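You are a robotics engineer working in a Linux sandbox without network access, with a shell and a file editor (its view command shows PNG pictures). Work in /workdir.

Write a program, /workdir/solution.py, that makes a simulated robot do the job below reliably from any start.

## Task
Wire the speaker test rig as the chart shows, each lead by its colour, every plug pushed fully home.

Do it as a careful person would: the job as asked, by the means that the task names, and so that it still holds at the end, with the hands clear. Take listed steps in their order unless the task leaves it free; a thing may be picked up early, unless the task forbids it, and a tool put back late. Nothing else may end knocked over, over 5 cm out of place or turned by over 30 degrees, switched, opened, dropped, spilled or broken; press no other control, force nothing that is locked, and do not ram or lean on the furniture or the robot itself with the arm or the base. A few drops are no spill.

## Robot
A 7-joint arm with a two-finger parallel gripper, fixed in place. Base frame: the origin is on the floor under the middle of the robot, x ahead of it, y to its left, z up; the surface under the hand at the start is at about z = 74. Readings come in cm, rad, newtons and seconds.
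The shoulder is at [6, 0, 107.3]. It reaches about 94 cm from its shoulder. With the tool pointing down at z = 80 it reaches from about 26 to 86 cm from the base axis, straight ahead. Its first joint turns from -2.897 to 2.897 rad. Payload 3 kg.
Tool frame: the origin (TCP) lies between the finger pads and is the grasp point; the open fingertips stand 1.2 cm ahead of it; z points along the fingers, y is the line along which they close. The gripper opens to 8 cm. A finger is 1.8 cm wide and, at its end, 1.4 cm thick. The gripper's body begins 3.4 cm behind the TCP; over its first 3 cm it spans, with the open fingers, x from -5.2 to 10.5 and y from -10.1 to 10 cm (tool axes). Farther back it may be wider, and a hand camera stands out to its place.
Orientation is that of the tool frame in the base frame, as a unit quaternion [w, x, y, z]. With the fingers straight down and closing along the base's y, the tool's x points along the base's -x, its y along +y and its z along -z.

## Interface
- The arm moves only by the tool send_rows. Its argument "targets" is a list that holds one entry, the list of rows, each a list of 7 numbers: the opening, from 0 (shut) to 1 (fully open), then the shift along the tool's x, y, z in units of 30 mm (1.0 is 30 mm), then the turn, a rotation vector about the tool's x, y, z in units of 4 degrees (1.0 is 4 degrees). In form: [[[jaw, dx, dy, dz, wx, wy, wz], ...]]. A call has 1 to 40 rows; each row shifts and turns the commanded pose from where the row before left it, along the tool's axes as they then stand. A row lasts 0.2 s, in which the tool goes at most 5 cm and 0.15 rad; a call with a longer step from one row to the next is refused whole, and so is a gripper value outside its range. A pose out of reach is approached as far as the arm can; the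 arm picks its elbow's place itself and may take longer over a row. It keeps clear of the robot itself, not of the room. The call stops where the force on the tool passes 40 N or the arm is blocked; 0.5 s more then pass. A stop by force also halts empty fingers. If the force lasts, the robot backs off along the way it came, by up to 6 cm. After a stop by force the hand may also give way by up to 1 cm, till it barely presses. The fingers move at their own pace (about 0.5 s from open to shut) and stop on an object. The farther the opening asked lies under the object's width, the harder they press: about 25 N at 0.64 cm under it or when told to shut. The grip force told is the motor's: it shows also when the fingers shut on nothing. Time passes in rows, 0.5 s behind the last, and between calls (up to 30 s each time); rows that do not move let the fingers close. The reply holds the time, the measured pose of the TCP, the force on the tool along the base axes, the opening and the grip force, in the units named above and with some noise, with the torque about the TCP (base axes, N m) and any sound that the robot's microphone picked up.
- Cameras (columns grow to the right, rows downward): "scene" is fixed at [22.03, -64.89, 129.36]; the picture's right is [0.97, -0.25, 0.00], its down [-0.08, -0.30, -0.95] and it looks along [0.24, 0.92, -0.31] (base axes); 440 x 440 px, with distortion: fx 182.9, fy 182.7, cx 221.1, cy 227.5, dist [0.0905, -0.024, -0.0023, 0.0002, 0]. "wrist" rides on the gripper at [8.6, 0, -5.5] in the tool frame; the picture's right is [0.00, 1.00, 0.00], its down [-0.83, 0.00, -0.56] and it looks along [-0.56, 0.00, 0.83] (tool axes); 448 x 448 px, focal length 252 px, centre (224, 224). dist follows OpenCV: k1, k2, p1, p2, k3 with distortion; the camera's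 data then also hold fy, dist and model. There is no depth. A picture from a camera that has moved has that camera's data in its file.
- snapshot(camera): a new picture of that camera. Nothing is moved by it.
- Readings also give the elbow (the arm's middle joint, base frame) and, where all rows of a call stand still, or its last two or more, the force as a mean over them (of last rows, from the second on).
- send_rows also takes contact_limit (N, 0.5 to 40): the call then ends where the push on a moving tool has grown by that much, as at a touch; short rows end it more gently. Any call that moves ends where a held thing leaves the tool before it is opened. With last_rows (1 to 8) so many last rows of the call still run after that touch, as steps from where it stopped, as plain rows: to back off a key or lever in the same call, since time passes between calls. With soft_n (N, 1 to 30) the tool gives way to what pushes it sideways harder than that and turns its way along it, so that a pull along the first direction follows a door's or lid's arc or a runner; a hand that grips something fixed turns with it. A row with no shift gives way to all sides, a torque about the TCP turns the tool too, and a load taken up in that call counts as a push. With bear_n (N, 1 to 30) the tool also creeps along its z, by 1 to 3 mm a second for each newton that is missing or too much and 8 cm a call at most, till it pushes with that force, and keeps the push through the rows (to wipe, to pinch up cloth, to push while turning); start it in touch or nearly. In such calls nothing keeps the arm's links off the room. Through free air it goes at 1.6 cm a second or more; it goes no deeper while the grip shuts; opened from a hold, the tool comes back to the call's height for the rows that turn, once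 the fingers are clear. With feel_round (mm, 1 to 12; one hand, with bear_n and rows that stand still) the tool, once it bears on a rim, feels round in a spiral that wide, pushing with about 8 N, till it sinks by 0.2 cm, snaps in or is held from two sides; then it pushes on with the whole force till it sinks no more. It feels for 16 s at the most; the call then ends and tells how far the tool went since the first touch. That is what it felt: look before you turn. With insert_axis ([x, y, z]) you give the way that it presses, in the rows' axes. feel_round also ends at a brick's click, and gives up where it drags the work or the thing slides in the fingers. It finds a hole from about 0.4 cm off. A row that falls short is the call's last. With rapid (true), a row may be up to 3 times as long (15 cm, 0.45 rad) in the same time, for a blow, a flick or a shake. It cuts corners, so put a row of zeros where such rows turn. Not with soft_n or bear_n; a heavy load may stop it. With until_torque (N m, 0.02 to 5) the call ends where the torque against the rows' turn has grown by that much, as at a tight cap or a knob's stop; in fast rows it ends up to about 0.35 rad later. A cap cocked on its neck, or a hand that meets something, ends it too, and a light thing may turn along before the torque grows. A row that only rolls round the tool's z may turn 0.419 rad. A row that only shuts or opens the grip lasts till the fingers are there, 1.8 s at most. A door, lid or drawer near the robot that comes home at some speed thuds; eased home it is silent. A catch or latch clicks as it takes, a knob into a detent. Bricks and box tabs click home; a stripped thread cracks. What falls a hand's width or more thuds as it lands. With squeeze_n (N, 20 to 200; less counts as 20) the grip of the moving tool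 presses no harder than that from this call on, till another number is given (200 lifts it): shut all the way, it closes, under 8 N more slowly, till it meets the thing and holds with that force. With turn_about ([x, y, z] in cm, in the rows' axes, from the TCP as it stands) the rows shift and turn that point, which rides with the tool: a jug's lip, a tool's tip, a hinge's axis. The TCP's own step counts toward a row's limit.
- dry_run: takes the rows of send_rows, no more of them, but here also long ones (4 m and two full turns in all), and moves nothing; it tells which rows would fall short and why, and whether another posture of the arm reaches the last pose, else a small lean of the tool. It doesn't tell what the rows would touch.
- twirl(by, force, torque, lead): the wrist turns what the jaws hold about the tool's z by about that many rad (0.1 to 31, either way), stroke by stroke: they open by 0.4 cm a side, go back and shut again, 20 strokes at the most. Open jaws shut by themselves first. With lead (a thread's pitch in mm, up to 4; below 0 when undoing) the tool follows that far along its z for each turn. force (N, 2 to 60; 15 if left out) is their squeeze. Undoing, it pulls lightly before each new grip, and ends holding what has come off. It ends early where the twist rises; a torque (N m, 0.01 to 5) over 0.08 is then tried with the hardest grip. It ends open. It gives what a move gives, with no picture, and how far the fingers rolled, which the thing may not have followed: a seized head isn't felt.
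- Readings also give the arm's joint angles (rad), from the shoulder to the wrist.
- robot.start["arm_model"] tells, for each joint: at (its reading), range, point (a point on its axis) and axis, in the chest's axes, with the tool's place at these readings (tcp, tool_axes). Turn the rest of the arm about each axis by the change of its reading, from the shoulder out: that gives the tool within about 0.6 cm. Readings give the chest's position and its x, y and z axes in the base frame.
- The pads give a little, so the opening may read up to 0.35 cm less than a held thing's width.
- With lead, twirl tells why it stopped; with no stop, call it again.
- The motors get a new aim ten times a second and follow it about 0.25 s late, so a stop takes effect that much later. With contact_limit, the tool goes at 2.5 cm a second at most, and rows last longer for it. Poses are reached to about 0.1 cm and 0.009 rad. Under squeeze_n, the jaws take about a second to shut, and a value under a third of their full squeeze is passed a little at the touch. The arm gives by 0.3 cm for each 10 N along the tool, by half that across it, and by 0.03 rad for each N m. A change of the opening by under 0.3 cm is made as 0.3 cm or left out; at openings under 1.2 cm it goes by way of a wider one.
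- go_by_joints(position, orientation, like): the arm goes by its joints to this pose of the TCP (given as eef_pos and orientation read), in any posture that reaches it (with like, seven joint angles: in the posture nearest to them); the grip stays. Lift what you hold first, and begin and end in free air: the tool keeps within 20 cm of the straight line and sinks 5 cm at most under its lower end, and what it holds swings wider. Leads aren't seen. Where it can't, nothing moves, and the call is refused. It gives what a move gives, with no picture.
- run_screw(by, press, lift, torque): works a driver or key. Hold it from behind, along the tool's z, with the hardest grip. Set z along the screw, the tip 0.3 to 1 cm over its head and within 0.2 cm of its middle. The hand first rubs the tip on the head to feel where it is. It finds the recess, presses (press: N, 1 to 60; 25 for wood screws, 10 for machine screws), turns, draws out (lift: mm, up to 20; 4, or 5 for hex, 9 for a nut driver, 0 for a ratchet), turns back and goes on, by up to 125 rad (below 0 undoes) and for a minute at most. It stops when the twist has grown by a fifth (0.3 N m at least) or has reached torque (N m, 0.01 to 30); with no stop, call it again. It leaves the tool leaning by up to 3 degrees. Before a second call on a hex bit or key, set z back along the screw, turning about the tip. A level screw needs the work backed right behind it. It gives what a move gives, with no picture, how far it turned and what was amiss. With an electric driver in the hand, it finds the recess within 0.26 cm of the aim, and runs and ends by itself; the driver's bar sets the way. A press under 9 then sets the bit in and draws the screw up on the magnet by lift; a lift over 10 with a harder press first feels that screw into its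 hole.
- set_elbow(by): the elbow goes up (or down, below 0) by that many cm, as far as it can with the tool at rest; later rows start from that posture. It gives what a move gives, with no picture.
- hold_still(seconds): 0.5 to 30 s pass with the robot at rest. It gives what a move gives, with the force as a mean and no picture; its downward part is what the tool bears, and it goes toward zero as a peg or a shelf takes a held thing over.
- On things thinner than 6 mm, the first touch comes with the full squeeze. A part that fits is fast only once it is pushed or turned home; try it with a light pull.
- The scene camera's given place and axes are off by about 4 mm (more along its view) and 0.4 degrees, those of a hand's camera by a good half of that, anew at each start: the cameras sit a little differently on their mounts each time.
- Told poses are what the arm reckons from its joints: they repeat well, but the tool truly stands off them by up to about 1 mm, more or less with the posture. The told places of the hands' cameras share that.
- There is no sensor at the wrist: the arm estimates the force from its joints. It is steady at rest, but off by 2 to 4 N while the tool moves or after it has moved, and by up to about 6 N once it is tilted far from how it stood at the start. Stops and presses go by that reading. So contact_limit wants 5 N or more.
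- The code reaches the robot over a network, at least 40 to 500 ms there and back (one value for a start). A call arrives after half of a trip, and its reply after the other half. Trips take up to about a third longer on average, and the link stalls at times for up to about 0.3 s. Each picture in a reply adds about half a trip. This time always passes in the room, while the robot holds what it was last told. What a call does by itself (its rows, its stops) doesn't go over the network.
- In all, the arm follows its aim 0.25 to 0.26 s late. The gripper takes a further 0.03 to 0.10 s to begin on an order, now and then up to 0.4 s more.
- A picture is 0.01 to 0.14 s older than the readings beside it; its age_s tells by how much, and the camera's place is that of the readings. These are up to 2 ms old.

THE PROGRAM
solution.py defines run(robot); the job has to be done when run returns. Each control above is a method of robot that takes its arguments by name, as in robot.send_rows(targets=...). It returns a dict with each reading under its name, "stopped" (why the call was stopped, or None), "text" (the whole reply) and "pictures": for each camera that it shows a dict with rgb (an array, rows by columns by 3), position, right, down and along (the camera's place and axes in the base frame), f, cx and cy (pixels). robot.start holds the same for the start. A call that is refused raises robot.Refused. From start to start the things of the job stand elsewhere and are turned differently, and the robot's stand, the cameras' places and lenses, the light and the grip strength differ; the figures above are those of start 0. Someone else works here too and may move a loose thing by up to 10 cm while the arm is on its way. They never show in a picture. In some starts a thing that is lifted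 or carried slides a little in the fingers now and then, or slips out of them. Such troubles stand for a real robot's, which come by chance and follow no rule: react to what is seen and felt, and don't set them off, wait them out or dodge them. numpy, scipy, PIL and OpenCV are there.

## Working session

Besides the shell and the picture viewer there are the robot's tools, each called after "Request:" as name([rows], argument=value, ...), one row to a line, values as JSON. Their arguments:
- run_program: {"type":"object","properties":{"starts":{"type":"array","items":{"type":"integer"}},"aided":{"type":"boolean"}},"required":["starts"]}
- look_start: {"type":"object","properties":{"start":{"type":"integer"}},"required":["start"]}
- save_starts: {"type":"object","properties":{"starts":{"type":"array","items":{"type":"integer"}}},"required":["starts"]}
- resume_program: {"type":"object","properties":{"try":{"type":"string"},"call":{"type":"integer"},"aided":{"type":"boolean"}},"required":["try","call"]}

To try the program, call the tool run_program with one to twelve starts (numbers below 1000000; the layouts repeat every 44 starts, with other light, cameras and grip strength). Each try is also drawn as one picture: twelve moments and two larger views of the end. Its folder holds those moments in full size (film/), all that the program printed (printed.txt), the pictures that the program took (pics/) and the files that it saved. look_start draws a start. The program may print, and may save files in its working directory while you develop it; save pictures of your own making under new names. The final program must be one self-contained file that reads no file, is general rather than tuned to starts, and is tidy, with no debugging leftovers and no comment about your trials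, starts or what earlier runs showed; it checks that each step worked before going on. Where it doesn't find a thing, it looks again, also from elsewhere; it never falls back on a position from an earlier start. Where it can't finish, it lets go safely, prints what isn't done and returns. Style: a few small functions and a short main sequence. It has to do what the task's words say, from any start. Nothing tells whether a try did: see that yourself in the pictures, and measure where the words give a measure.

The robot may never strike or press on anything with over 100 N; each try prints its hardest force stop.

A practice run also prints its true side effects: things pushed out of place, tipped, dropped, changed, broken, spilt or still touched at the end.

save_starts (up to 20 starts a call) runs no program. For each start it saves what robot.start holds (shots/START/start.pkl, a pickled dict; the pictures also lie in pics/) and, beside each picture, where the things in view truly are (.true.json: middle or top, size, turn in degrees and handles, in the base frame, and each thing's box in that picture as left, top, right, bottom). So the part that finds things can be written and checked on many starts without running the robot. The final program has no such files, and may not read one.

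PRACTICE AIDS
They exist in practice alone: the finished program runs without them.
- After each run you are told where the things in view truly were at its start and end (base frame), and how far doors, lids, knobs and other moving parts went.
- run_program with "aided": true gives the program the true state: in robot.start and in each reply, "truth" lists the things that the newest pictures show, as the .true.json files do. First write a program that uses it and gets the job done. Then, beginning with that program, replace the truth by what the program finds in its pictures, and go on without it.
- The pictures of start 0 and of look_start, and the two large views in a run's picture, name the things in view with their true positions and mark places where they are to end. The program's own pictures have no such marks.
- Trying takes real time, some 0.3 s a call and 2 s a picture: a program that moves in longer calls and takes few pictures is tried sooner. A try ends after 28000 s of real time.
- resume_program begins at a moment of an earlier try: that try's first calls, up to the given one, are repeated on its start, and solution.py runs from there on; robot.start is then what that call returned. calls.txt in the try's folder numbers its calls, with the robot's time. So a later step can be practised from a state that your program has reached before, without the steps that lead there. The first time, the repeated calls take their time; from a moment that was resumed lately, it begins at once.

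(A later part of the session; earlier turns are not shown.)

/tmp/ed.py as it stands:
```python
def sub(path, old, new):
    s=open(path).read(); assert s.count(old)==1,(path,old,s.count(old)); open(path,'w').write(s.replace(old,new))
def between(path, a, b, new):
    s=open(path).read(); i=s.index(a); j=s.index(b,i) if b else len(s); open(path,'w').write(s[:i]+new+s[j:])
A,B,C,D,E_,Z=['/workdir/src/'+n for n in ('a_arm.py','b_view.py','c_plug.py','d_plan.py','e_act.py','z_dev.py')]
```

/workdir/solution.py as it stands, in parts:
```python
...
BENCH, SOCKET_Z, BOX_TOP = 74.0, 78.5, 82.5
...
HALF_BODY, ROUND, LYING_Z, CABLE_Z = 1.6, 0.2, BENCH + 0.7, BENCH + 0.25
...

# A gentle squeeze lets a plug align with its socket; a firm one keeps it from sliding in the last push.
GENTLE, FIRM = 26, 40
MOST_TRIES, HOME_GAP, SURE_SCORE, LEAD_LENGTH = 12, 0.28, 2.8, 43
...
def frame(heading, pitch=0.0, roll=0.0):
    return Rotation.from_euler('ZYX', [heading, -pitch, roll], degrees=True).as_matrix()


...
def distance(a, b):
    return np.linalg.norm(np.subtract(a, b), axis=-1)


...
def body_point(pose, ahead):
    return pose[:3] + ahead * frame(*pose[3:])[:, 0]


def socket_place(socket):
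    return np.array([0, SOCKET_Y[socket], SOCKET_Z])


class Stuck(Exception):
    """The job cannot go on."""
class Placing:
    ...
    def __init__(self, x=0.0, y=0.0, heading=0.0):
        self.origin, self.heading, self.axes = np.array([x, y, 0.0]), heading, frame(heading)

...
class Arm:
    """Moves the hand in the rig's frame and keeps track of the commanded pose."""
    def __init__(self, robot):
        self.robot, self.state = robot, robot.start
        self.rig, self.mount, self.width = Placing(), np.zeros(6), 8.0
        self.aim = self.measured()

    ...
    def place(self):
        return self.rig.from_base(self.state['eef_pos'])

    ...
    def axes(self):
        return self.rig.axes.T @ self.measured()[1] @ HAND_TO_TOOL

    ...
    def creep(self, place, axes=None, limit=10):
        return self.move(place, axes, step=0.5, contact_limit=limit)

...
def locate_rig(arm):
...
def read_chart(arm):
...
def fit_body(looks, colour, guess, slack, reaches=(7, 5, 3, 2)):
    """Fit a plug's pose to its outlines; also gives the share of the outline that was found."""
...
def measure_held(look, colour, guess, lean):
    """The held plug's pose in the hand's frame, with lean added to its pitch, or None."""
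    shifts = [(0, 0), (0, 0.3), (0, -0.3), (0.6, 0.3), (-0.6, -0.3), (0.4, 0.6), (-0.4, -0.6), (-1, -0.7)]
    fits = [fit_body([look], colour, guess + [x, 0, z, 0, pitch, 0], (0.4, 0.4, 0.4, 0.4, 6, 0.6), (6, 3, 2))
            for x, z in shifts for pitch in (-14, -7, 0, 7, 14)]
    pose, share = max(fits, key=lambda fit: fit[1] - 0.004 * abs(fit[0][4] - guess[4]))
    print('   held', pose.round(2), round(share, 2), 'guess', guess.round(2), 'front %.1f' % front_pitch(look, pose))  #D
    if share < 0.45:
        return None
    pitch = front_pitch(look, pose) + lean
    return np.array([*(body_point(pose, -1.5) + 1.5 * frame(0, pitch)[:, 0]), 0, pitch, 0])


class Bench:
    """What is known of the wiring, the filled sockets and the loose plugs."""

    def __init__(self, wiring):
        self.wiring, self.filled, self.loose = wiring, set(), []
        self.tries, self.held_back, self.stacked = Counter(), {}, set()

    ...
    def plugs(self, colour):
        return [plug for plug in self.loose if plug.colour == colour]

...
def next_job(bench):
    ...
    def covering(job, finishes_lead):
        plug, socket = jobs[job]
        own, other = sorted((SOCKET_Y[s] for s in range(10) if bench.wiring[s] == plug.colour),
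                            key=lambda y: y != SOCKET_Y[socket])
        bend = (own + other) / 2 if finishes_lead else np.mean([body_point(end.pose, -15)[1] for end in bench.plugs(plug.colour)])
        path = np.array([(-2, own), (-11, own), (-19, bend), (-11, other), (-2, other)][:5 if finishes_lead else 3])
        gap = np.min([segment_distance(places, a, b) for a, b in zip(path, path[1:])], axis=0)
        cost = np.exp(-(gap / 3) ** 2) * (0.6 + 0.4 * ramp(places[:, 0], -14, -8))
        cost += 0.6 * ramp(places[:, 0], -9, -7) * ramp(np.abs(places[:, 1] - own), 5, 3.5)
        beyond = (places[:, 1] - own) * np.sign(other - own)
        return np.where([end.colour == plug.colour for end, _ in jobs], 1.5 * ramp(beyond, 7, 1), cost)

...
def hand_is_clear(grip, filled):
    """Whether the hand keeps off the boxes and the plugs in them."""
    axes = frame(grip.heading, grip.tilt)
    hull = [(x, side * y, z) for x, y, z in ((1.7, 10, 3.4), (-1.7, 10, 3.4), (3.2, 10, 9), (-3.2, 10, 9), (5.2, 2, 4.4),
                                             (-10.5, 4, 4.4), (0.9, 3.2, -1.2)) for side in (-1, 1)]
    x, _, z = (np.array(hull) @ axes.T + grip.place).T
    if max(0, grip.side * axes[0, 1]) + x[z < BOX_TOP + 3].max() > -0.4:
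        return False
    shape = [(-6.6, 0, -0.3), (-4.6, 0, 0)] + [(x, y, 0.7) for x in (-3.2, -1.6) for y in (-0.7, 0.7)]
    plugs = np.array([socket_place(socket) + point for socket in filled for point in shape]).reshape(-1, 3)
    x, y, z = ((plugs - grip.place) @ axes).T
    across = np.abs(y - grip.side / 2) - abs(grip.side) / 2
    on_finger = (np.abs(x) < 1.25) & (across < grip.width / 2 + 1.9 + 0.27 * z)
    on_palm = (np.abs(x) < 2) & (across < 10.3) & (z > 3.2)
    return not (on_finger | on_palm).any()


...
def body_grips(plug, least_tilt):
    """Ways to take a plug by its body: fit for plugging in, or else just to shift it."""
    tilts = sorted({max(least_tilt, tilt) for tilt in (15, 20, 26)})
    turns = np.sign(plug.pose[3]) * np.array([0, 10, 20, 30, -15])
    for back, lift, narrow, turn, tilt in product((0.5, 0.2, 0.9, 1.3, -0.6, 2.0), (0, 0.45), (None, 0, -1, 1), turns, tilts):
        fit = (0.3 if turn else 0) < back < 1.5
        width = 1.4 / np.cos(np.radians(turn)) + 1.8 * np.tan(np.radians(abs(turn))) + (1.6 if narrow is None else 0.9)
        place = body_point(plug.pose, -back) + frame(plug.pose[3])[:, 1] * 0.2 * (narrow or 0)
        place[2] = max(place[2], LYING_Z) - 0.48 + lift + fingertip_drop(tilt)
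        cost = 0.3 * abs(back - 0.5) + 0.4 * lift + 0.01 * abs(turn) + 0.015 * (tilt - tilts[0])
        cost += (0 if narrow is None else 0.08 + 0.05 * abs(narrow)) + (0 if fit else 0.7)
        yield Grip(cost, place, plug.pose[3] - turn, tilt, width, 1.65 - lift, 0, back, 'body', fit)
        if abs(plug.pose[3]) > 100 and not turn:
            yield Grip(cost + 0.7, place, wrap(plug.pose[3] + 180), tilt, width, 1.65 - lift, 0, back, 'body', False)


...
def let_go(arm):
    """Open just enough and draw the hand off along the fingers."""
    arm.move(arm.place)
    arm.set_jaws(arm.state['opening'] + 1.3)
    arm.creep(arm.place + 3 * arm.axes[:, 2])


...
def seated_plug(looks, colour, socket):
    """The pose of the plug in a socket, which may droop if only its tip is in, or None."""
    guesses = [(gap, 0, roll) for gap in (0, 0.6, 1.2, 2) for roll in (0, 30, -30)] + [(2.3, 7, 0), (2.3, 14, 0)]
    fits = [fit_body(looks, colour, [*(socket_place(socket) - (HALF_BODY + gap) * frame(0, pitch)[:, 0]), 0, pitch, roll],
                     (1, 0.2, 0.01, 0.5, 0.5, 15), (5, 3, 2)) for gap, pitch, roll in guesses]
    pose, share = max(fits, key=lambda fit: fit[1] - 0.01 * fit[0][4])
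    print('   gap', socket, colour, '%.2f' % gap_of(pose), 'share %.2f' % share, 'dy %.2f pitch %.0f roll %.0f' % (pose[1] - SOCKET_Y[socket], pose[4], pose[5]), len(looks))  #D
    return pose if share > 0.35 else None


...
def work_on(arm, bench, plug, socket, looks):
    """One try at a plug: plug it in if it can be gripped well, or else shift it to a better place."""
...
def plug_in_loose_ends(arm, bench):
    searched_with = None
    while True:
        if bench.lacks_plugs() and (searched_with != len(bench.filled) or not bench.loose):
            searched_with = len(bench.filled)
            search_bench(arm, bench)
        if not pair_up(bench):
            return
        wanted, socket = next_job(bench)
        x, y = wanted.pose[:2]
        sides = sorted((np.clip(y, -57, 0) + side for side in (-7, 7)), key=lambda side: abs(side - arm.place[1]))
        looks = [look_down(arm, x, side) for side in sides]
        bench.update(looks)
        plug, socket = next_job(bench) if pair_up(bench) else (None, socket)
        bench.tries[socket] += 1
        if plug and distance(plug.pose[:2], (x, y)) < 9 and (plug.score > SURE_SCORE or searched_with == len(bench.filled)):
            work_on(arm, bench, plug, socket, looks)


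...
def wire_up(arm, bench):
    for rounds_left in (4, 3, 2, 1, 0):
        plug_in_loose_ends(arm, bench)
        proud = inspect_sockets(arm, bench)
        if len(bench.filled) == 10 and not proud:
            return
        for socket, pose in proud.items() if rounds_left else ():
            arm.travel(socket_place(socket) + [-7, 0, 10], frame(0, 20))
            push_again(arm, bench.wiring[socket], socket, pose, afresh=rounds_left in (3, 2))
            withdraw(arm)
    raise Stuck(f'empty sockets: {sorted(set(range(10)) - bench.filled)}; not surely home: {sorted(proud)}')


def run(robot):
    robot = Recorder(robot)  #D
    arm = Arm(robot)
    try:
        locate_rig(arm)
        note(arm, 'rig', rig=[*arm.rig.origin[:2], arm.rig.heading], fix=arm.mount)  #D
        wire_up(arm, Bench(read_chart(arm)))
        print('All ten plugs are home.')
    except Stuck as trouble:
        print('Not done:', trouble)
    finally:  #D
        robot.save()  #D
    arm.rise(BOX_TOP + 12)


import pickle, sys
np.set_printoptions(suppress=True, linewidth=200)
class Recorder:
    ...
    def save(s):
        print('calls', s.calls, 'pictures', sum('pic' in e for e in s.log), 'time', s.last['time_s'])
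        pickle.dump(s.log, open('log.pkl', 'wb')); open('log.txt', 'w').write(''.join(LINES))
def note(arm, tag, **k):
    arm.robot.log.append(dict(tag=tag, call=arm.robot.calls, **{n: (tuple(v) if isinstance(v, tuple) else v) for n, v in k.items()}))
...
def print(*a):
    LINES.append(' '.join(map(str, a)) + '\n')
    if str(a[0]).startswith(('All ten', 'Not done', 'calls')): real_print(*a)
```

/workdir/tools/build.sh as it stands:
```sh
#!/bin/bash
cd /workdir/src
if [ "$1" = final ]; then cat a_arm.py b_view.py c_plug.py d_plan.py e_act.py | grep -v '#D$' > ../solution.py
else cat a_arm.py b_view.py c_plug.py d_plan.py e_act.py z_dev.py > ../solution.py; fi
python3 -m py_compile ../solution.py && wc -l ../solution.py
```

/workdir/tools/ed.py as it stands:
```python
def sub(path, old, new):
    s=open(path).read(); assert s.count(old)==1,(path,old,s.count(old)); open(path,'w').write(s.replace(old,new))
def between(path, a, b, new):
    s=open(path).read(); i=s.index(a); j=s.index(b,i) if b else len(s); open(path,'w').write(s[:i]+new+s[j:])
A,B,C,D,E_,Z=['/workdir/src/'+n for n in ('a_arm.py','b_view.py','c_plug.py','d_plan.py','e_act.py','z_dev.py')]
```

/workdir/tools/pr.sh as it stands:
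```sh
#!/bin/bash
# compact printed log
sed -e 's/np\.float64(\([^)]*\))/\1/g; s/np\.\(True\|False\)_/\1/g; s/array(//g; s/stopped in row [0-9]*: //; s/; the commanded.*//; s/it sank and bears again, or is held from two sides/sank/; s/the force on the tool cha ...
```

```bash
cd /workdir && python3 - <<'EOF'
exec(open('tools/ed.py').read())
sub(C,"""    print('   held', pose.round(2)""","""    print('   held', pose.round(2)""")
sub(D,"""        bend = (own + other) / 2 if finishes_lead else np.mean([body_point(end.pose, -15)[1] for end in bench.plugs(plug.colour)])
""","""        loop = np.mean([body_point(end.pose, -15)[1] for end in bench.plugs(plug.colour)])
        bend = (own + other) / 2 if finishes_lead else loop
""")
sub(D,"""    hull = [(x, side * y, z) for x, y, z in ((1.7, 10, 3.4), (-1.7, 10, 3.4), (3.2, 10, 9), (-3.2, 10, 9), (5.2, 2, 4.4),
                                             (-10.5, 4, 4.4), (0.9, 3.2, -1.2)) for side in (-1, 1)]
    x, _, z = (np.array(hull) @ axes.T + grip.place).T
""","""    x, _, z = (HAND_HULL @ axes.T + grip.place).T
""")
sub(A,"""# A gentle squeeze""","""# The outermost points of the hand, in its own frame.
HAND_HULL = np.array([(x, side * y, z) for side in (-1, 1) for x, y, z in (
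    (1.7, 10, 3.4), (-1.7, 10, 3.4), (3.2, 10, 9), (-3.2, 10, 9), (5.2, 2, 4.4), (-10.5, 4, 4.4), (0.9, 3.2, -1.2))])

# A gentle squeeze""")
sub(D,"""    turns = np.sign(plug.pose[3]) * np.array([0, 10, 20, 30, -15])
    for back, lift, narrow, turn, tilt in product((0.5, 0.2, 0.9, 1.3, -0.6, 2.0), (0, 0.45), (None, 0, -1, 1), turns, tilts):
""","""    turns = np.sign(plug.pose[3]) * np.array([0, 10, 20, 30, -15])
    backs = (0.5, 0.2, 0.9, 1.3, -0.6, 2.0)
    for back, lift, narrow, turn, tilt in product(backs, (0, 0.45), (None, 0, -1, 1), turns, tilts):
""")
sub(E_,"""    fits = [fit_body(looks, colour, [*(socket_place(socket) - (HALF_BODY + gap) * frame(0, pitch)[:, 0]), 0, pitch, roll],
                     (1, 0.2, 0.01, 0.5, 0.5, 15), (5, 3, 2)) for gap, pitch, roll in guesses]
""","""    poses = [[*(socket_place(socket) - (HALF_BODY + gap) * frame(0, pitch)[:, 0]), 0, pitch, roll]
             for gap, pitch, roll in guesses]
    fits = [fit_body(looks, colour, pose, (1, 0.2, 0.01, 0.5, 0.5, 15), (5, 3, 2)) for pose in poses]
""")
sub(E_,"""        if plug and distance(plug.pose[:2], (x, y)) < 9 and (plug.score > SURE_SCORE or searched_with == len(bench.filled)):
            work_on(arm, bench, plug, socket, looks)
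""","""        in_view = plug and distance(plug.pose[:2], (x, y)) < 9
        if in_view and (plug.score > SURE_SCORE or searched_with == len(bench.filled)):
            work_on(arm, bench, plug, socket, looks)
""")
sub(E_,"""    raise Stuck(f'empty sockets: {sorted(set(range(10)) - bench.filled)}; not surely home: {sorted(proud)}')
""","""    bench.filled -= proud.keys()
    raise Stuck('some plugs could not be found, taken or pushed home')
""")
between(E_,"def run(robot):",None,'''def run(robot):
    robot = Recorder(robot)  #D
    arm, bench = Arm(robot), Bench()
    try:
        locate_rig(arm)
        note(arm, 'rig', rig=[*arm.rig.origin[:2], arm.rig.heading], fix=arm.mount)  #D
        bench.wiring = read_chart(arm)
        wire_up(arm, bench)
        print('All ten plugs are home.')
    except (Stuck, robot.Refused) as trouble:
        left = [socket + 1 for socket in range(10) if socket not in bench.filled]
        print(f'Not done: {trouble}. Sockets with no plug home, counted from the left: {left}')
        let_go(arm)
    finally:  #D
        robot.save()  #D
    arm.creep([*arm.place[:2], max(arm.place[2], BOX_TOP + 12)])
''')
sub(C,"""    def __init__(self, wiring):
        self.wiring, self.filled, self.loose = wiring, set(), []
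""","""    def __init__(self):
        self.wiring, self.filled, self.loose = [], set(), []
""")
EOF
grep -n "Bench(" tools/*.py; bash tools/build.sh final && awk 'length>120{print FILENAME": "FNR": "length}' solution.py; python3 -m pyflakes solution.py 2>&1 | head; bash tools/build.sh
```

```text
1135 ../solution.py
python3.13: No module named pyflakes
1198 ../solution.py
```

Request:
run_program(starts=[48,50,52,53,56,57,58,59,60,105,62,63])

```text
start 48: the program ran to its end; ended at 749 s after 439 calls; force stops 0; side effects: none; picture: runs/033_start48/film.png
truly, at the start (base frame, cm): white lead middle [36.3, 29.2, 74.3]; white plug middle [41.8, 40.8, 74.7], turned -41.0 degrees; white plug middle [47.1, 36.2, 74.7], turned -41.0 degrees; red lead middle [27.5, 44.7, 74.3]; red plug middle [35.4, 54.8, 74.7], turned -54.0 degrees; red plug middle [39.6, 49.1, 74.7], turned -54.0 degrees; blue lead middle [51.6, 4.3, 74.3]; blue plug middle [56.7, 16.1, 74.7], turned -39.0 degrees; blue plug middle [62.1, 11.7, 74.7], turned -39.0 degrees; yellow lead middle [44.4, 18.2, 74.3]; yellow plug middle [51.8, 28.7, 74.7], turned -51.0 degrees; yellow plug middle [56.2, 23.3, 74.7], turned -51.0 degrees; green lead middle [69.0, -4.1, 74.3]; green plug middle [72.1, 7.6, 74.7], turned -32.0 degrees; green plug middle [78.1, 3.9, 74.7], turned -32.0 degrees
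truly, at the end (base frame, cm): white lead middle [38.2, 41.8, 76.2]; white plug middle [40.5, 56.0, 78.5], turned -44.0 degrees; white plug middle [50.3, 46.1, 78.5], turned -45.0 degrees; red lead middle [39.6, 40.3, 76.5]; red plug middle [44.0, 52.5, 78.5], turned -45.0 degrees; red plug middle [53.5, 42.9, 78.5], turned -45.0 degrees; blue lead middle [54.6, 25.1, 76.4]; blue plug middle [68.0, 28.4, 78.5], turned -45.0 degrees; yellow lead middle [58.3, 21.4, 76.3]; green lead middle [72.8, 6.7, 76.4]
truly, parts that move: door lever turns from 0 (shut) to 40 (open) degrees: -0 at the start, -0 to -0 on the way, -0 at the end
All ten plugs are home.
calls 438 pictures 76 time 743.0

start 50: the program ran to its end; ended at 632 s after 413 calls; force stops 0; side effects: none; picture: runs/033_start50/film.png
truly, at the start (base frame, cm): white lead middle [35.3, 39.8, 74.3]; white plug middle [46.3, 46.4, 74.7], turned -75.0 degrees; white plug middle [48.1, 39.6, 74.7], turned -75.0 degrees; red lead middle [21.4, 43.0, 74.3]; red plug middle [29.5, 53.0, 74.7], turned -55.0 degrees; red plug middle [33.5, 47.2, 74.7], turned -55.0 degrees; blue lead middle [45.8, 12.5, 74.3]; blue plug middle [56.3, 20.0, 74.7], turned -70.0 degrees; blue plug middle [58.7, 13.5, 74.7], turned -70.0 degrees; yellow lead middle [49.8, 24.2, 74.3]; yellow plug middle [56.1, 35.5, 74.7], turned -45.0 degrees; yellow plug middle [61.0, 30.6, 74.7], turned -45.0 degrees; green lead middle [52.8, -1.9, 74.1]; green plug middle [61.2, 6.8, 74.7], turned -61.0 degrees; green plug middle [64.6, 0.7, 74.7], turned -61.0 degrees
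truly, at the end (base frame, cm): white lead middle [34.4, 45.5, 76.3]; white plug middle [36.9, 59.5, 78.5], turned -45.0 degrees; white plug middle [46.8, 49.6, 78.5], turned -45.0 degrees; red lead middle [36.0, 43.8, 76.5]; red plug middle [40.4, 56.0, 78.5], turned -45.0 degrees; blue lead middle [50.9, 28.8, 76.4]; blue plug middle [64.5, 32.0, 78.5], turned -45.0 degrees; yellow lead middle [54.7, 25.0, 76.3]; green lead middle [68.9, 10.7, 76.3]; green plug middle [73.1, 22.2, 78.5], turned -45.0 degrees; green plug middle [81.3, 14.0, 78.5], turned -44.0 degrees
truly, parts that move: door lever turns from 0 (shut) to 40 (open) degrees: -0 at the start, -0 to -0 on the way, -0 at the end
All ten plugs are home.
calls 412 pictures 74 time 627.2

start 52: the program ran to its end; ended at 686 s after 452 calls; force stops 0; side effects: none; picture: runs/033_start52/film.png
truly, at the start (base frame, cm): white lead middle [46.2, 18.9, 74.3]; white plug middle [50.9, 30.9, 74.7], turned -37.0 degrees; white plug middle [56.5, 26.7, 74.7], turned -37.0 degrees; red lead middle [33.9, 33.1, 74.3]; red plug middle [43.2, 42.1, 74.7], turned -62.0 degrees; red plug middle [46.5, 35.9, 74.7], turned -62.0 degrees; blue lead middle [53.0, 0.5, 74.2]; blue plug middle [57.2, 12.7, 74.7], turned -35.0 degrees; blue plug middle [63.0, 8.8, 74.7], turned -35.0 degrees; yellow lead middle [62.9, 6.5, 74.3]; yellow plug middle [66.4, 18.9, 74.7], turned -32.0 degrees; yellow plug middle [72.4, 15.3, 74.7], turned -32.0 degrees; green lead middle [80.6, -10.4, 74.3]; green plug middle [85.3, 0.7, 74.7], turned -40.0 degrees; green plug middle [90.7, -3.8, 74.7], turned -40.0 degrees
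truly, at the end (base frame, cm): white lead middle [43.8, 35.8, 76.4]; white plug middle [47.5, 48.9, 78.5], turned -45.0 degrees; white plug middle [57.4, 39.0, 78.5], turned -45.0 degrees; red lead middle [47.4, 32.3, 76.3]; red plug middle [51.0, 45.4, 78.5], turned -45.0 degrees; red plug middle [60.6, 35.8, 78.5], turned -45.0 degrees; blue lead middle [61.7, 17.9, 76.4]; yellow lead middle [65.1, 14.5, 76.3]; green lead middle [79.9, -0.4, 76.4]
All ten plugs are home.
calls 451 pictures 78 time 680.6

start 53: the program ran to its end; ended at 682 s after 476 calls; force stops 0; side effects: none; picture: runs/033_start53/film.png
truly, at the start (base frame, cm): white lead middle [42.2, -24.3, 74.3]; white plug middle [52.0, -15.9, 74.7], turned -65.0 degrees; white plug middle [54.9, -22.3, 74.7], turned -65.0 degrees; red lead middle [37.0, 0.1, 74.3]; red plug middle [49.8, 0.9, 74.7], turned -102.0 degrees; red plug middle [48.4, -5.9, 74.7], turned -102.0 degrees; blue lead middle [30.5, -47.1, 74.4]; blue plug middle [41.0, -39.5, 74.7], turned -70.0 degrees; blue plug middle [43.2, -46.2, 74.7], turned -68.0 degrees; yellow lead middle [40.6, -37.3, 74.3]; yellow plug middle [51.1, -29.8, 74.7], turned -70.0 degrees; yellow plug middle [53.4, -36.4, 74.7], turned -70.0 degrees; green lead middle [41.4, -48.1, 74.3]; green plug middle [52.1, -42.5, 74.7], turned -79.0 degrees; green plug middle [53.5, -49.3, 74.7], turned -79.0 degrees
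truly, at the end (base frame, cm): white lead middle [46.5, -7.3, 76.3]; white plug middle [58.2, 1.0, 78.5], turned -90.0 degrees; white plug middle [58.2, -13.0, 78.5], turned -90.0 degrees; red lead middle [46.4, -9.5, 76.5]; red plug middle [58.2, -4.0, 78.5], turned -90.0 degrees; red plug middle [58.2, -17.5, 78.5], turned -90.0 degrees
truly, parts that move: door lever turns from 0 (shut) to 40 (open) degrees: -0 at the start, -0 to -0 on the way, -0 at the end
All ten plugs are home.
calls 475 pictures 105 time 676.5

start 56: the program ran to its end; ended at 659 s after 422 calls; force stops 0; side effects: none; picture: runs/033_start56/film.png
truly, at the start (base frame, cm): white lead middle [34.8, 32.2, 74.3]; white plug middle [42.0, 42.8, 74.7], turned -50.0 degrees; white plug middle [46.5, 37.5, 74.7], turned -50.0 degrees; red lead middle [27.2, 46.5, 74.3]; red plug middle [35.1, 56.6, 74.7], turned -54.0 degrees; red plug middle [39.3, 51.0, 74.7], turned -54.0 degrees; blue lead middle [46.8, 7.6, 74.2]; blue plug middle [52.4, 19.2, 74.7], turned -41.0 degrees; blue plug middle [57.6, 14.6, 74.7], turned -41.0 degrees; yellow lead middle [47.6, 26.6, 74.3]; yellow plug middle [55.6, 36.7, 74.7], turned -54.0 degrees; yellow plug middle [59.7, 31.0, 74.7], turned -54.0 degrees; green lead middle [59.3, -1.9, 74.3]; green plug middle [66.5, 7.9, 74.7], turned -53.0 degrees; green plug middle [70.7, 2.3, 74.7], turned -53.0 degrees
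truly, at the end (base frame, cm): white lead middle [34.5, 45.4, 76.4]; white plug middle [36.9, 59.5, 78.5], turned -45.0 degrees; white plug middle [46.8, 49.6, 78.5], turned -45.0 degrees; red lead middle [36.0, 43.9, 76.3]; red plug middle [40.4, 56.0, 78.5], turned -45.0 degrees; red plug middle [50.0, 46.5, 78.5], turned -45.0 degrees; blue lead middle [50.9, 28.8, 76.4]; yellow lead middle [54.7, 25.0, 76.3]; green lead middle [69.1, 10.4, 76.4]
truly, parts that move: door lever turns from 0 (shut) to 40 (open) degrees: -0 at the start, -0 to -0 on the way, -0 at the end
All ten plugs are home.
calls 421 pictures 71 time 653.8

start 57: the program ran to its end; ended at 776 s after 433 calls; force stops 0; side effects: none; picture: runs/033_start57/film.png
truly, at the start (base frame, cm): white lead middle [46.4, -0.1, 74.3]; white plug middle [58.5, -4.4, 74.7], turned -126.0 degrees; white plug middle [54.4, -10.1, 74.7], turned -126.0 degrees; red lead middle [31.8, -3.3, 74.1]; red plug middle [43.8, 1.2, 74.7], turned -85.0 degrees; red plug middle [44.4, -5.7, 74.7], turned -85.0 degrees; blue lead middle [42.2, -33.5, 74.3]; blue plug middle [54.6, -29.9, 74.7], turned -90.0 degrees; blue plug middle [54.6, -36.9, 74.7], turned -90.0 degrees; yellow lead middle [39.3, -14.8, 74.3]; yellow plug middle [52.0, -17.0, 74.7], turned -116.0 degrees; yellow plug middle [48.9, -23.3, 74.7], turned -116.0 degrees; green lead middle [40.7, -43.1, 74.3]
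truly, at the end (base frame, cm): white lead middle [51.4, 4.2, 76.2]; white plug middle [63.2, 11.0, 78.5], turned -90.0 degrees; white plug middle [63.2, -3.0, 78.5], turned -90.0 degrees; red lead middle [51.4, -0.1, 76.4]; red plug middle [63.2, 6.0, 78.5], turned -90.0 degrees; red plug middle [63.2, -7.5, 78.5], turned -90.0 degrees; blue lead middle [51.5, -22.7, 76.5]; yellow lead middle [51.5, -24.9, 76.3]; green lead middle [51.2, -46.7, 76.4]
truly, parts that move: door lever turns from 0 (shut) to 40 (open) degrees: -0 at the start, -0 to -0 on the way, -0 at the end
All ten plugs are home.
calls 432 pictures 72 time 768.9

start 58: the program ran to its end; ended at 1100 s after 719 calls; force stops 2, the hardest at 40 N; side effects: none; picture: runs/033_start58/film.png
truly, at the start (base frame, cm): white lead middle [36.5, -19.7, 74.3]; white plug middle [48.5, -15.1, 74.7], turned -85.0 degrees; white plug middle [49.1, -22.1, 74.7], turned -85.0 degrees; red lead middle [42.2, 1.5, 74.3]; red plug middle [54.3, 5.9, 74.7], turned -86.0 degrees; red plug middle [54.8, -1.1, 74.7], turned -86.0 degrees; blue lead middle [40.5, -47.6, 74.3]; blue plug middle [52.6, -43.3, 74.7], turned -85.0 degrees; blue plug middle [53.1, -50.3, 74.7], turned -90.0 degrees; yellow lead middle [42.3, -32.2, 74.3]; yellow plug middle [54.4, -27.8, 74.7], turned -86.0 degrees; yellow plug middle [54.9, -34.8, 74.7], turned -86.0 degrees; green lead middle [31.9, -51.6, 74.4]; green plug middle [42.3, -45.3, 74.7], turned -74.0 degrees; green plug middle [44.0, -52.2, 74.7], turned -78.0 degrees
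truly, at the end (base frame, cm): white lead middle [46.4, -5.4, 76.4]; white plug middle [58.2, 1.0, 78.5], turned -90.0 degrees; white plug middle [58.2, -13.0, 78.5], turned -90.0 degrees; red lead middle [46.3, -10.9, 76.3]; red plug middle [58.2, -4.0, 78.5], turned -90.0 degrees; red plug middle [58.2, -17.5, 78.5], turned -90.0 degrees; blue lead middle [47.1, -34.1, 76.2]; blue plug middle [58.2, -24.5, 78.5], turned -89.0 degrees; blue plug middle [58.2, -38.0, 78.5], turned -89.0 degrees; yellow lead middle [47.1, -37.3, 78.4]; yellow plug middle [58.2, -29.0, 78.5], turned -89.0 degrees; yellow plug middle [58.2, -43.0, 78.5], turned -90.0 degrees; green lead middle [46.2, -57.3, 76.3]; green plug middle [57.4, -51.0, 78.5], turned -90.0 degrees; green plug middle [57.4, -62.5, 78.5], turned -90.0 degrees
truly, parts that move: door lever turns from 0 (shut) to 40 (open) degrees: -0 at the start, -0 to -0 on the way, -0 at the end
Not done: some plugs could not be found, taken or pushed home. Sockets with no plug home, counted from the left: [10]
calls 718 pictures 136 time 1097.4

start 59: the program ran to its end; ended at 675 s after 466 calls; force stops 0; side effects: none; picture: runs/033_start59/film.png
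truly, at the start (base frame, cm): white lead middle [34.6, 32.5, 74.3]; white plug middle [34.9, 45.4, 74.7], turned -17.0 degrees; white plug middle [41.6, 43.4, 74.7], turned -17.0 degrees; red lead middle [20.4, 47.6, 74.3]; red plug middle [28.6, 57.6, 74.7], turned -55.0 degrees; red plug middle [32.6, 51.8, 74.7], turned -55.0 degrees; blue lead middle [50.8, 8.0, 74.4]; blue plug middle [48.9, 20.9, 74.7], turned -8.0 degrees; blue plug middle [56.2, 19.6, 74.7], turned -5.0 degrees; yellow lead middle [46.7, 20.8, 74.3]; yellow plug middle [50.5, 33.2, 74.7], turned -33.0 degrees; yellow plug middle [56.3, 29.3, 74.7], turned -32.0 degrees; green lead middle [60.1, 14.5, 74.3]; green plug middle [64.8, 25.6, 74.7], turned -40.0 degrees; green plug middle [70.2, 21.2, 74.7], turned -40.0 degrees
truly, at the end (base frame, cm): white lead middle [30.9, 49.0, 76.5]; white plug middle [33.4, 63.1, 78.5], turned -45.0 degrees; white plug middle [43.3, 53.2, 78.5], turned -45.0 degrees; red lead middle [32.4, 47.6, 76.2]; red plug middle [36.9, 59.5, 78.5], turned -45.0 degrees; red plug middle [46.4, 50.0, 78.5], turned -45.0 degrees; blue lead middle [47.5, 32.1, 76.4]; blue plug middle [51.4, 45.0, 78.5], turned -45.0 degrees; blue plug middle [61.0, 35.5, 78.5], turned -45.0 degrees; yellow lead middle [51.5, 28.3, 76.2]; yellow plug middle [54.6, 41.9, 78.5], turned -45.0 degrees; yellow plug middle [64.5, 32.0, 78.5], turned -45.0 degrees; green lead middle [65.7, 13.7, 76.3]; green plug middle [69.6, 25.7, 78.5], turned -45.0 degrees; green plug middle [77.7, 17.6, 78.5], turned -45.0 degrees; purple cloth middle [89.4, -1.0, 75.4], its own corners [[77.5, -5.7, 75.2], [86.9, -11.9, 74.1], [100.0, -4.4, 74.1], [87.9, 13.1, 74.1]], 34% lying open
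All ten plugs are home.
calls 465 pictures 97 time 669.2

start 60: the program ran to its end; ended at 863 s after 490 calls; force stops 0; side effects: none; picture: runs/033_start60/film.png
truly, at the start (base frame, cm): white lead middle [36.0, 30.1, 74.3]; white plug middle [47.4, 36.1, 74.7], turned -78.0 degrees; white plug middle [48.8, 29.2, 74.7], turned -78.0 degrees; red lead middle [22.4, 29.1, 74.3]; red plug middle [33.4, 35.7, 74.7], turned -75.0 degrees; red plug middle [35.3, 29.0, 74.7], turned -75.0 degrees; blue lead middle [54.1, 2.2, 74.4]; blue plug middle [65.1, 9.8, 74.7], turned -70.0 degrees; blue plug middle [66.4, 2.9, 74.7], turned -68.0 degrees; yellow lead middle [47.2, 5.8, 74.4]; yellow plug middle [49.3, 19.1, 74.7], turned -21.0 degrees; yellow plug middle [55.3, 15.2, 74.7], turned -24.0 degrees; green lead middle [71.5, -11.7, 74.3]; green plug middle [73.4, 0.2, 74.7], turned -26.0 degrees; green plug middle [79.7, -2.8, 74.7], turned -26.0 degrees
truly, at the end (base frame, cm): white lead middle [36.9, 35.7, 76.3]; white plug middle [40.4, 48.9, 78.5], turned -45.0 degrees; white plug middle [50.3, 39.0, 78.5], turned -45.0 degrees; red lead middle [40.1, 32.5, 76.3]; red plug middle [44.0, 45.4, 78.5], turned -45.0 degrees; red plug middle [53.5, 35.8, 78.5], turned -45.0 degrees; blue lead middle [54.4, 18.2, 76.3]; yellow lead middle [58.5, 14.2, 76.2]; green lead middle [72.8, -0.4, 76.4]
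truly, parts that move: door lever turns from 0 (shut) to 40 (open) degrees: -0 at the start, -0 to -0 on the way, -0 at the end
All ten plugs are home.
calls 489 pictures 81 time 856.7

start 105: the program ran to its end; ended at 662 s after 420 calls; force stops 0; side effects: none; picture: runs/033_start105/film.png
truly, at the start (base frame, cm): white lead middle [36.8, 20.6, 74.3]; white plug middle [41.0, 32.8, 74.7], turned -35.0 degrees; white plug middle [46.7, 28.8, 74.7], turned -35.0 degrees; red lead middle [26.7, 30.5, 74.3]; red plug middle [31.1, 42.6, 74.7], turned -36.0 degrees; red plug middle [36.8, 38.5, 74.7], turned -36.0 degrees; blue lead middle [59.6, 5.7, 74.3]; blue plug middle [65.1, 17.3, 74.7], turned -41.0 degrees; blue plug middle [70.4, 12.7, 74.7], turned -41.0 degrees; yellow lead middle [42.6, 9.8, 74.3]; yellow plug middle [48.9, 21.1, 74.7], turned -45.0 degrees; yellow plug middle [53.8, 16.1, 74.7], turned -45.0 degrees; green lead middle [70.9, -3.6, 74.3]; green plug middle [72.7, 8.4, 74.7], turned -25.0 degrees; green plug middle [79.0, 5.4, 74.7], turned -25.0 degrees
truly, at the end (base frame, cm): white lead middle [38.3, 34.7, 76.4]; white plug middle [40.4, 48.9, 78.5], turned -45.0 degrees; white plug middle [50.3, 39.0, 78.5], turned -45.0 degrees; red lead middle [39.7, 33.0, 76.5]; red plug middle [44.0, 45.4, 78.5], turned -45.0 degrees; red plug middle [53.5, 35.9, 78.5], turned -45.0 degrees; blue plug middle [58.5, 30.9, 78.5], turned -45.0 degrees; blue plug middle [68.0, 21.3, 78.5], turned -45.0 degrees; yellow lead middle [57.8, 14.8, 76.5]; yellow plug middle [61.7, 27.7, 78.5], turned -45.0 degrees; yellow plug middle [71.6, 17.8, 78.5], turned -45.0 degrees; green lead middle [72.8, -0.4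, 76.3]; green plug middle [76.6, 11.6, 78.5], turned -46.0 degrees; green plug middle [84.8, 3.5, 78.5], turned -45.0 degrees
All ten plugs are home.
calls 419 pictures 75 time 656.3

start 62: the program ran to its end; ended at 642 s after 416 calls; force stops 0; side effects: none; picture: runs/033_start62/film.png
truly, at the start (base frame, cm): white lead middle [46.8, 29.9, 74.3]; white plug middle [50.2, 42.3, 74.7], turned -32.0 degrees; white plug middle [56.2, 38.6, 74.7], turned -32.0 degrees; red lead middle [38.2, 37.0, 74.3]; red plug middle [39.7, 49.8, 74.7], turned -22.0 degrees; red plug middle [46.2, 47.1, 74.7], turned -22.0 degrees; blue lead middle [57.3, 13.3, 74.3]; blue plug middle [66.4, 22.4, 74.7], turned -61.0 degrees; blue plug middle [69.8, 16.3, 74.7], turned -61.0 degrees; yellow lead middle [54.8, 22.9, 74.3]; yellow plug middle [59.5, 35.0, 74.7], turned -37.0 degrees; yellow plug middle [65.1, 30.8, 74.7], turned -37.0 degrees; green lead middle [67.8, -0.5, 74.3]
truly, at the end (base frame, cm): white lead middle [41.4, 45.5, 76.4]; white plug middle [44.0, 59.5, 78.5], turned -45.0 degrees; white plug middle [53.9, 49.6, 78.5], turned -45.0 degrees; red lead middle [43.0, 44.0, 76.4]; red plug middle [47.5, 56.0, 78.5], turned -45.0 degrees; red plug middle [57.1, 46.5, 78.5], turned -45.0 degrees; blue lead middle [58.1, 28.6, 76.4]; yellow lead middle [61.7, 25.0, 76.3]; green lead middle [76.4, 10.2, 76.3]
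truly, parts that move: door lever turns from 0 (shut) to 40 (open) degrees: -0 at the start, -0 to -0 on the way, -0 at the end
All ten plugs are home.
calls 415 pictures 72 time 637.1

start 63: the program ran to its end; ended at 608 s after 404 calls; force stops 0; side effects: none; picture: runs/033_start63/film.png
truly, at the start (base frame, cm): white lead middle [38.7, 21.5, 74.3]; white plug middle [48.7, 29.6, 74.7], turned -67.0 degrees; white plug middle [51.4, 23.1, 74.7], turned -67.0 degrees; red lead middle [27.2, 30.6, 74.3]; red plug middle [36.2, 39.8, 74.7], turned -60.0 degrees; red plug middle [39.7, 33.8, 74.7], turned -60.0 degrees; blue lead middle [55.0, -1.8, 74.3]; blue plug middle [63.1, 8.3, 74.7], turned -54.0 degrees; blue plug middle [67.1, 2.6, 74.7], turned -54.0 degrees; yellow lead middle [52.8, 9.2, 74.3]; yellow plug middle [59.6, 20.2, 74.7], turned -47.0 degrees; yellow plug middle [64.3, 15.0, 74.7], turned -47.0 degrees; green lead middle [67.1, -6.0, 74.3]; green plug middle [78.1, -1.0, 74.7], turned -82.0 degrees; green plug middle [79.0, -7.9, 74.7], turned -82.0 degrees
truly, at the end (base frame, cm): white lead middle [41.4, 31.3, 76.4]; white plug middle [44.0, 45.4, 78.5], turned -45.0 degrees; white plug middle [53.9, 35.5, 78.5], turned -45.0 degrees; red lead middle [42.9, 30.0, 76.3]; red plug middle [47.5, 41.9, 78.5], turned -45.0 degrees; red plug middle [57.1, 32.3, 78.5], turned -45.0 degrees; blue lead middle [58.1, 14.5, 76.4]; blue plug middle [62.0, 27.4, 78.5], turned -45.0 degrees; blue plug middle [71.6, 17.8, 78.5], turned -45.0 degrees; yellow lead middle [61.8, 10.9, 76.3]; yellow plug middle [65.2, 24.2, 78.5], turned -45.0 degrees; yellow plug middle [75.1, 14.3, 78.5], turned -45.0 degrees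; green lead middle [76.3, -3.9, 76.3]; green plug middle [80.2, 8.0, 78.5], turned -45.0 degrees; green plug middle [88.3, -0.1, 78.5], turned -44.0 degrees
All ten plugs are home.
calls 403 pictures 71 time 603.1
```

```bash
cd /workdir && python3 tools/sum.py 033 | cut -c1-260 | grep -v "^   final" ; bash tools/pr.sh 033_start58 | awk '/green 9/{p=1} p' | cut -c1-170 | grep -v "^ gap [0-8] .* 2$"
```

```text
# 033_start105 0 ] 29 0.1 | order 0231469875
   53 green 9 [ -4.3 -58.1 74.6 20. 1.5 -6.3] cost 0.00 at [-0.5 0. 1. ] head 20 tilt 15 w 3.0 side 0.0 fit score 4.4 | short 0.17 | opening 1.34  | lift at [-6. -0.1] | held [ 0.33 -0.01 -1.07 -0.06 -13.75 0.05] 0.82  front -14.2 | feel [ 1.16 -0.02 -0.01] sa
# 033_start48 0  29 0.17 | order 02317544689
   53 blue 4 [-17.3 -38.8 74.7 8.8 1.6 4.9] cost 1.36 at [-3.9 0. 0.7] head 9 tilt 8 w 2.2 side 0.0 CABLE score 3.9 | short 0.08 | opening 0.29  | put down at [-26.9 -30.1 75.4] | NOT PLUGGED
# 033_start50 0  29 0.19 | order 0231547689
# 033_start52 0  29 0.14 | order 31002465789
   31 white 0 [-12.1 -15.2 74.7 8.8 1.5 1. ] cost 1.54 at [-9. 0.1 0.7] head 9 tilt 8 w 2.2 side 0.0 CABLE score 3.8 | short 0.13 | opening 0.32  | put down at [-30.6 -20.8 75.4] | NOT PLUGGED
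   67 yellow 7 [ -7.8 -41.4 74.7 -6.6 1.2 -2.6] cost 0.21 at [-0.5 -0.2 0.9] head -7 tilt 15 w 2.3 side 0.0 fit score 4.2 b>y | short 0.13 | opening 1.33  | lift at [-2.3 0. ] | held [ 0.54 -0.02 -1.21 0. -14.22 -0.03] 0.83  front -14.7 | feel [2.01 0.01 0. ] 
   73 green 8 [ -8.3 -60.9 74.6 5.5 1.1 -4.7] cost 0.00 at [-0.5 0. 1. ] head 6 tilt 15 w 3.0 side 0.0 fit score 4.3 b>y | short 0.06 | opening 1.35  | lift at [-1.9 0. ] | held [ 0.38 -0.01 -1.46 0.03 -31.94 0.03] 0.75  front -16.4 | feel [1.54 0.04 0.12] san
# 033_start53 0  29 0.17 | order 0231987456
# 033_start56 0  29 0.17 | order 31027544689
   50 blue 4 [-18.3 -38.6 74.7 3.7 1.2 -3.8] cost 1.34 at [-3.9 0. 0.6] head 3 tilt 8 w 2.2 side 0.0 CABLE score 3.8 | short 0.04 | opening 0.29  | put down at [-28.9 -38.6 75.4] | NOT PLUGGED
# 033_start57 0  27 0.15 | order 02137544689
   26 red 1 [-16.7 -9.1 74.8 9.1 0.6 2.3] cost 1.58 at [-0.2 0. 1.4] head 9 tilt 26 w 3.0 side 0.0 fit score 4.2 | short 0.15 | opening 1.32  | lift at [-0. 1.] | held [ 0.05 0.03 -1.77 0.1 -25.72 -0.27] 0.81  front -26.2 | feel [ 2.29 0.01 -0.02] sank | push 
   50 blue 4 [-10.4 -41. 74.7 1.2 2.3 -4.3] cost 1.58 at [ 0.6 -0. 0.9] head 16 tilt 15 w 3.5 side 1.0 BODY score 4.3 | short 0.09 | opening 1.32  | put down at [-10.4 -37. 75.7] | NOT PLUGGED
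   66 green 8 [-11.4 -54.4 74.8 -19.8 -1.8 -5.6] cost 0.00 at [-0.5 -0. 0.9] head -20 tilt 15 w 3.0 side 0.0 fit score 4.0 | short 0.09 | opening 1.32  | lift at [0. 0.] | held [ 0.52 0.05 -1.36 0.04 -14.58 0.09] 0.73  front -15.1 | feel [ 1.02 -0.02 0. ] sank
# 033_start58 2  29 0.15 | order 3100254769889
   38 white 0 [-11.3 -16.2 74.5 4.8 1.5 -3.4] cost 1.58 at [-10. 0.1 0.8] head 4 tilt 8 w 2.2 side 0.0 CABLE score 3.3 | short 0.06 | opening 0.31 force 30 | put down at [-30.6 -22.2 75.4] | [135] stop in ['put_down']: contact | NOT PLUGGED
   62 blue 4 [ -7.5 -44.4 74.7 4.8 1.6 3.6] cost 0.00 at [-0.5 -0. 0.9] head 5 tilt 15 w 3.0 side 0.0 fit score 4.1 | short 0.12 | opening 1.33  | lift at [-2.8 0. ] | held [ 0.47 -0.13 -1.38 0.04 -13.67 -0.01] 0.86  front -14.2 | feel [ 1.86 0.01 -0.03] sank 
   76 blue 6 [ -7.5 -50.8 74.5 -47.4 1.4 6.1] cost 0.28 at [-0.5 -0. 1.1] head -27 tilt 20 w 3.7 side 0.0 fit score 4.2 | short 0.06 | opening 1.33  | lift at [-2.9 -0. ] | held [ 0.14 -0.14 -1.32 0.13 -19.06 -0.11] 0.82  front -19.1 | feel [ 1.92 -0.02 0.01] 
   83 green 9 [-15.1 -53. 74.7 -21.4 0.6 -2.2] cost 0.00 at [-0.5 -0. 0.9] head -21 tilt 15 w 3.0 side 0.0 fit score 4.2 | short 0.07 | opening 1.33  | lift at [-0. 0.] | held [ 0.46 -0.1 -1.37 -0.06 -13.35 0.02] 0.85  front -13.9 | feel [ 1.1 -0.01 -0.02] san
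   91 green 8 [-12.3 -40.5 74.7 -14.5 -0.8 4.1] cost 1.47 at [-5.6 -2.8 1. ] head 55 tilt 8 w 2.2 side 0.0 CABLE score 3.1 | short 0.08 | opening 0.26 force 30 | put down at [-27.8 -45.8 75.4] | [473] stop in ['put_down']: contact | NOT PLUGGED
   95 green 8 [-18.7 -40.6 75.2 47.4 -0.2 -1.1] cost 0.00 at [-0.5 0. 0.9] head 47 tilt 15 w 3.0 side 0.0 fit score 3.7 | short 0.07 | opening 1.33  | held [ 1.21 -0.13 -1.93 0.01 -33.49 0.06] 0.79  front -19.5 | feel [ 1.32 -0.07 -0. ] sank | push 26.3, past 
   129 green 9 [-12.6 -65.1 74.5 -36.7 2.4 4.9] cost 0.00 at [-0.5 -0. 1.1] head -37 tilt 15 w 3.0 side 0.0 fit score 4.1 | short 0.04 | opening 1.35  | lift at [ 0. -0.] | held [ 0.46 -0.13 -1.3 -0.2 -13.22 0.07] 0.85  front -13.7 | feel [ 1.11 -0.01 0.02] sa
# 033_start59 1 ] 29 0.2 | order 9857463102
   31 green 9 [ -4.4 -55.6 74.7 5.7 1.3 9.2] cost 0.00 at [-0.5 0. 0.9] head 6 tilt 15 w 3.0 side 0.0 fit score 4.1 | short 0.08 | opening 1.33  | lift at [-5.8 0. ] | held [ 0.53 -0.07 -1.27 -0.03 -13.84 0.02] 0.84  front -13.3 | feel [1.21 0.03 0.04] sank | 
   59 blue 4 [-12.8 -41.9 74.8 22.4 -1. -3.5] cost 0.82 at [-0.5 -0. 1.5] head 37 tilt 26 w 3.5 side 0.0 fit score 4.2 | short 0.07 | opening 1.29  | lift at [-0. 1.] | held [ 0.45 -0.07 -2.31 -0.01 -32.81 0.02] 0.81  front -24.8 | feel [ 2.27 -0.04 -0.01] san
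# 033_start60 1  28 0.17 | order 10237454689
   29 white 2 [ -9.6 -19.4 74.7 -30.2 1.2 0.4] cost 0.00 at [-0.5 0. 0.9] head -30 tilt 15 w 3.0 side 0.0 fit score 4.3 | short 0.11 | opening 1.32  | lift at [-0.7 0. ] | held [ 0.28 0. -1.18 -0.07 -14.36 0.07] 0.8  front -14.4 | feel [1.67 0.02 0.1 ] sank | 
   42 yellow 7 [-15. -34.7 74.7 22.1 0. 1.7] cost 0.00 at [-0.5 -0. 0.9] head 22 tilt 15 w 3.0 side 0.0 fit score 4.2 | short 0.13 | opening 1.32  | lift at [-0. 0.1] | held [ 0.46 -0.01 -1.32 0.05 -14.68 -0.07] 0.84  front -15.2 | feel [ 1.68 -0. 0.07] sank |
   50 blue 4 [-11.9 -44.8 74.8 -23.2 0.6 1.4] cost 1.40 at [-5.1 0.2 0.5] head -27 tilt 8 w 2.2 side 0.0 CABLE score 3.6 | short 0.06 | opening 0.28  | put down at [-20.6 -36.2 75.4] | [262] stop in ['put_down']: contact | NOT PLUGGED
   56 yellow 5 [-15.5 -27.2 74.7 60.1 0.1 -8.5] cost 0.00 at [-0.5 0. 0.9] head 60 tilt 15 w 3.0 side 0.0 fit score 4.3 | short 0.12 | opening 1.32  | lift at [0. 0.] | held [ 0.48 -0.01 -1.33 -0.04 -14.43 0.01] 0.84  front -14.9 | feel [ 1.82 -0.07 0.03] sank
   69 blue 6 [-15.5 -49.4 74.6 -68.1 -0.4 8.2] cost 0.00 at [-0.5 0. 1. ] head -68 tilt 15 w 3.0 side 0.0 fit score 4.3 | short 0.10 | opening 1.32  | lift at [-0. -0.1] | held [ 0.5 0.03 -1.37 -0.11 -13.74 0.09] 0.77  front -14.2 | feel [ 1.86 0.04 -0.06] san
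# 033_start62 2  28 0.12 | order 1023547689
# 033_start63 3  28 0.11 | order 3102547689
== 83 green 9 [-15.1 -53. 74.7 -21.4 0.6 -2.2] cost 0.00 at [-0.5 -0. 0.9] head -21 tilt 15 w 3.0 side 0.0 fit score 4.2
 above [-0.08 0.01 -0.01 0.73 -0.61 2.59] 0.78
 short 0.07
 opening 1.33 force 25
 lift at [-0. 0.]
 held [ 0.46 -0.1 -1.37 -0.06 -13.35 0.02] 0.85 guess [ 0.2 -0. -1.08 0. -15. 0. ] front -13.9
 hole [ 0. -0.01 -0.09]
 feel [ 1.1 -0.01 -0.02] sank
 push 25.4, past home -0.14
 gap 9 green 0.88 share 0.76 dy -0.01 pitch 0 roll -0 1
 push 26.3, past home -0.30
 gap 9 green 0.35 share 0.57 dy 0.01 pitch -0 roll 2 1
 push 26.3, past home -0.29
 gap 9 green 0.27 share 0.79 dy -0.01 pitch -0 roll 1 1
== 91 green 8 [-12.3 -40.5 74.7 -14.5 -0.8 4.1] cost 1.47 at [-5.6 -2.8 1. ] head 55 tilt 8 w 2.2 side 0.0 CABLE score 3.1
 above [ 0.2 0.05 -0. -2.68 -0.53 -0.21] 0.74
 short 0.08
 opening 0.26 force 30
 put down at [-27.8 -45.8 75.4]
 [473] stop in ['move', 'creep', 'put_down', 'work_on']: contact
 NOT PLUGGED
== 95 green 8 [-18.7 -40.6 75.2 47.4 -0.2 -1.1] cost 0.00 at [-0.5 0. 0.9] head 47 tilt 15 w 3.0 side 0.0 fit score 3.7
 above [ 0.11 0.08 -0.01 0.78 0.88 -0.7 ] 0.6
 short 0.07
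 opening 1.33 force 24
 held [ 1.21 -0.13 -1.93 0.01 -33.49 0.06] 0.79 guess [ 0.24 -0. -1.08 0. -15. 0. ] front -19.5
 hole [ 0. -0.04 -0.04]
 feel [ 1.32 -0.07 -0. ] sank
 push 26.3, past home 0.41
 gap 8 green 0.10 share 0.80 dy -0.11 pitch -0 roll -2 1
 gap 9 green 0.32 share 0.70 dy 0.03 pitch -0 roll -1 2
 push 26.0, past home -0.24
 gap 9 green 0.30 share 0.68 dy -0.05 pitch -0 roll -3 2
 [561] STOP in travel: the force on the tool passed its limit at 40 N (the readings are from after the stop); the
 push 23.1, past home 0.83
 held [ -0.13 -0.12 -1.32 -0.06 -14.45 0.12] 0.86 guess [ 0.6 0. -0.8 0. -15.07 0. ] front -14.9
 put down at [-13. -63.5 75.7]
 gap 9 green 1.03 share 0.03 dy -0.00 pitch -0 roll 1 2
== 129 green 9 [-12.6 -65.1 74.5 -36.7 2.4 4.9] cost 0.00 at [-0.5 -0. 1.1] head -37 tilt 15 w 3.0 side 0.0 fit score 4.1
 above [ 0.03 -0.05 -0.01 -0.15 -0.77 -4.68] 0.81
 short 0.04
 opening 1.35 force 25
 lift at [ 0. -0.]
 held [ 0.46 -0.13 -1.3 -0.2 -13.22 0.07] 0.85 guess [ 0.23 0. -1.21 0. -15. 0. ] front -13.7
 hole [ 0. -0.02 -0.18]
 feel [ 1.11 -0.01 0.02] sank
 push 25.2, past home -0.22
 gap 9 green 0.65 share 0.79 dy -0.11 pitch -0 roll -2 1
 push 25.6, past home -0.08
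 gap 9 green 0.40 share 0.53 dy 0.03 pitch -0 roll 1 1
 push 25.9, past home -0.29
 gap 9 green 0.47 share 0.56 dy 0.00 pitch -0 roll 3 1
 gap 9 green 0.32 share 0.69 dy -0.03 pitch -0 roll -3 2
 [686] STOP in travel: the force on the tool passed its limit at 40 N (the readings are from after the stop); the
 push 26.3, past home -0.39
 gap 9 green 0.31 share 0.73 dy 0.03 pitch -0 roll 2 2
Not done: some plugs could not be found, taken or pushed home. Sockets with no plug home, counted from the left: [10]
calls 718 pictures 136 time 1097.4
```

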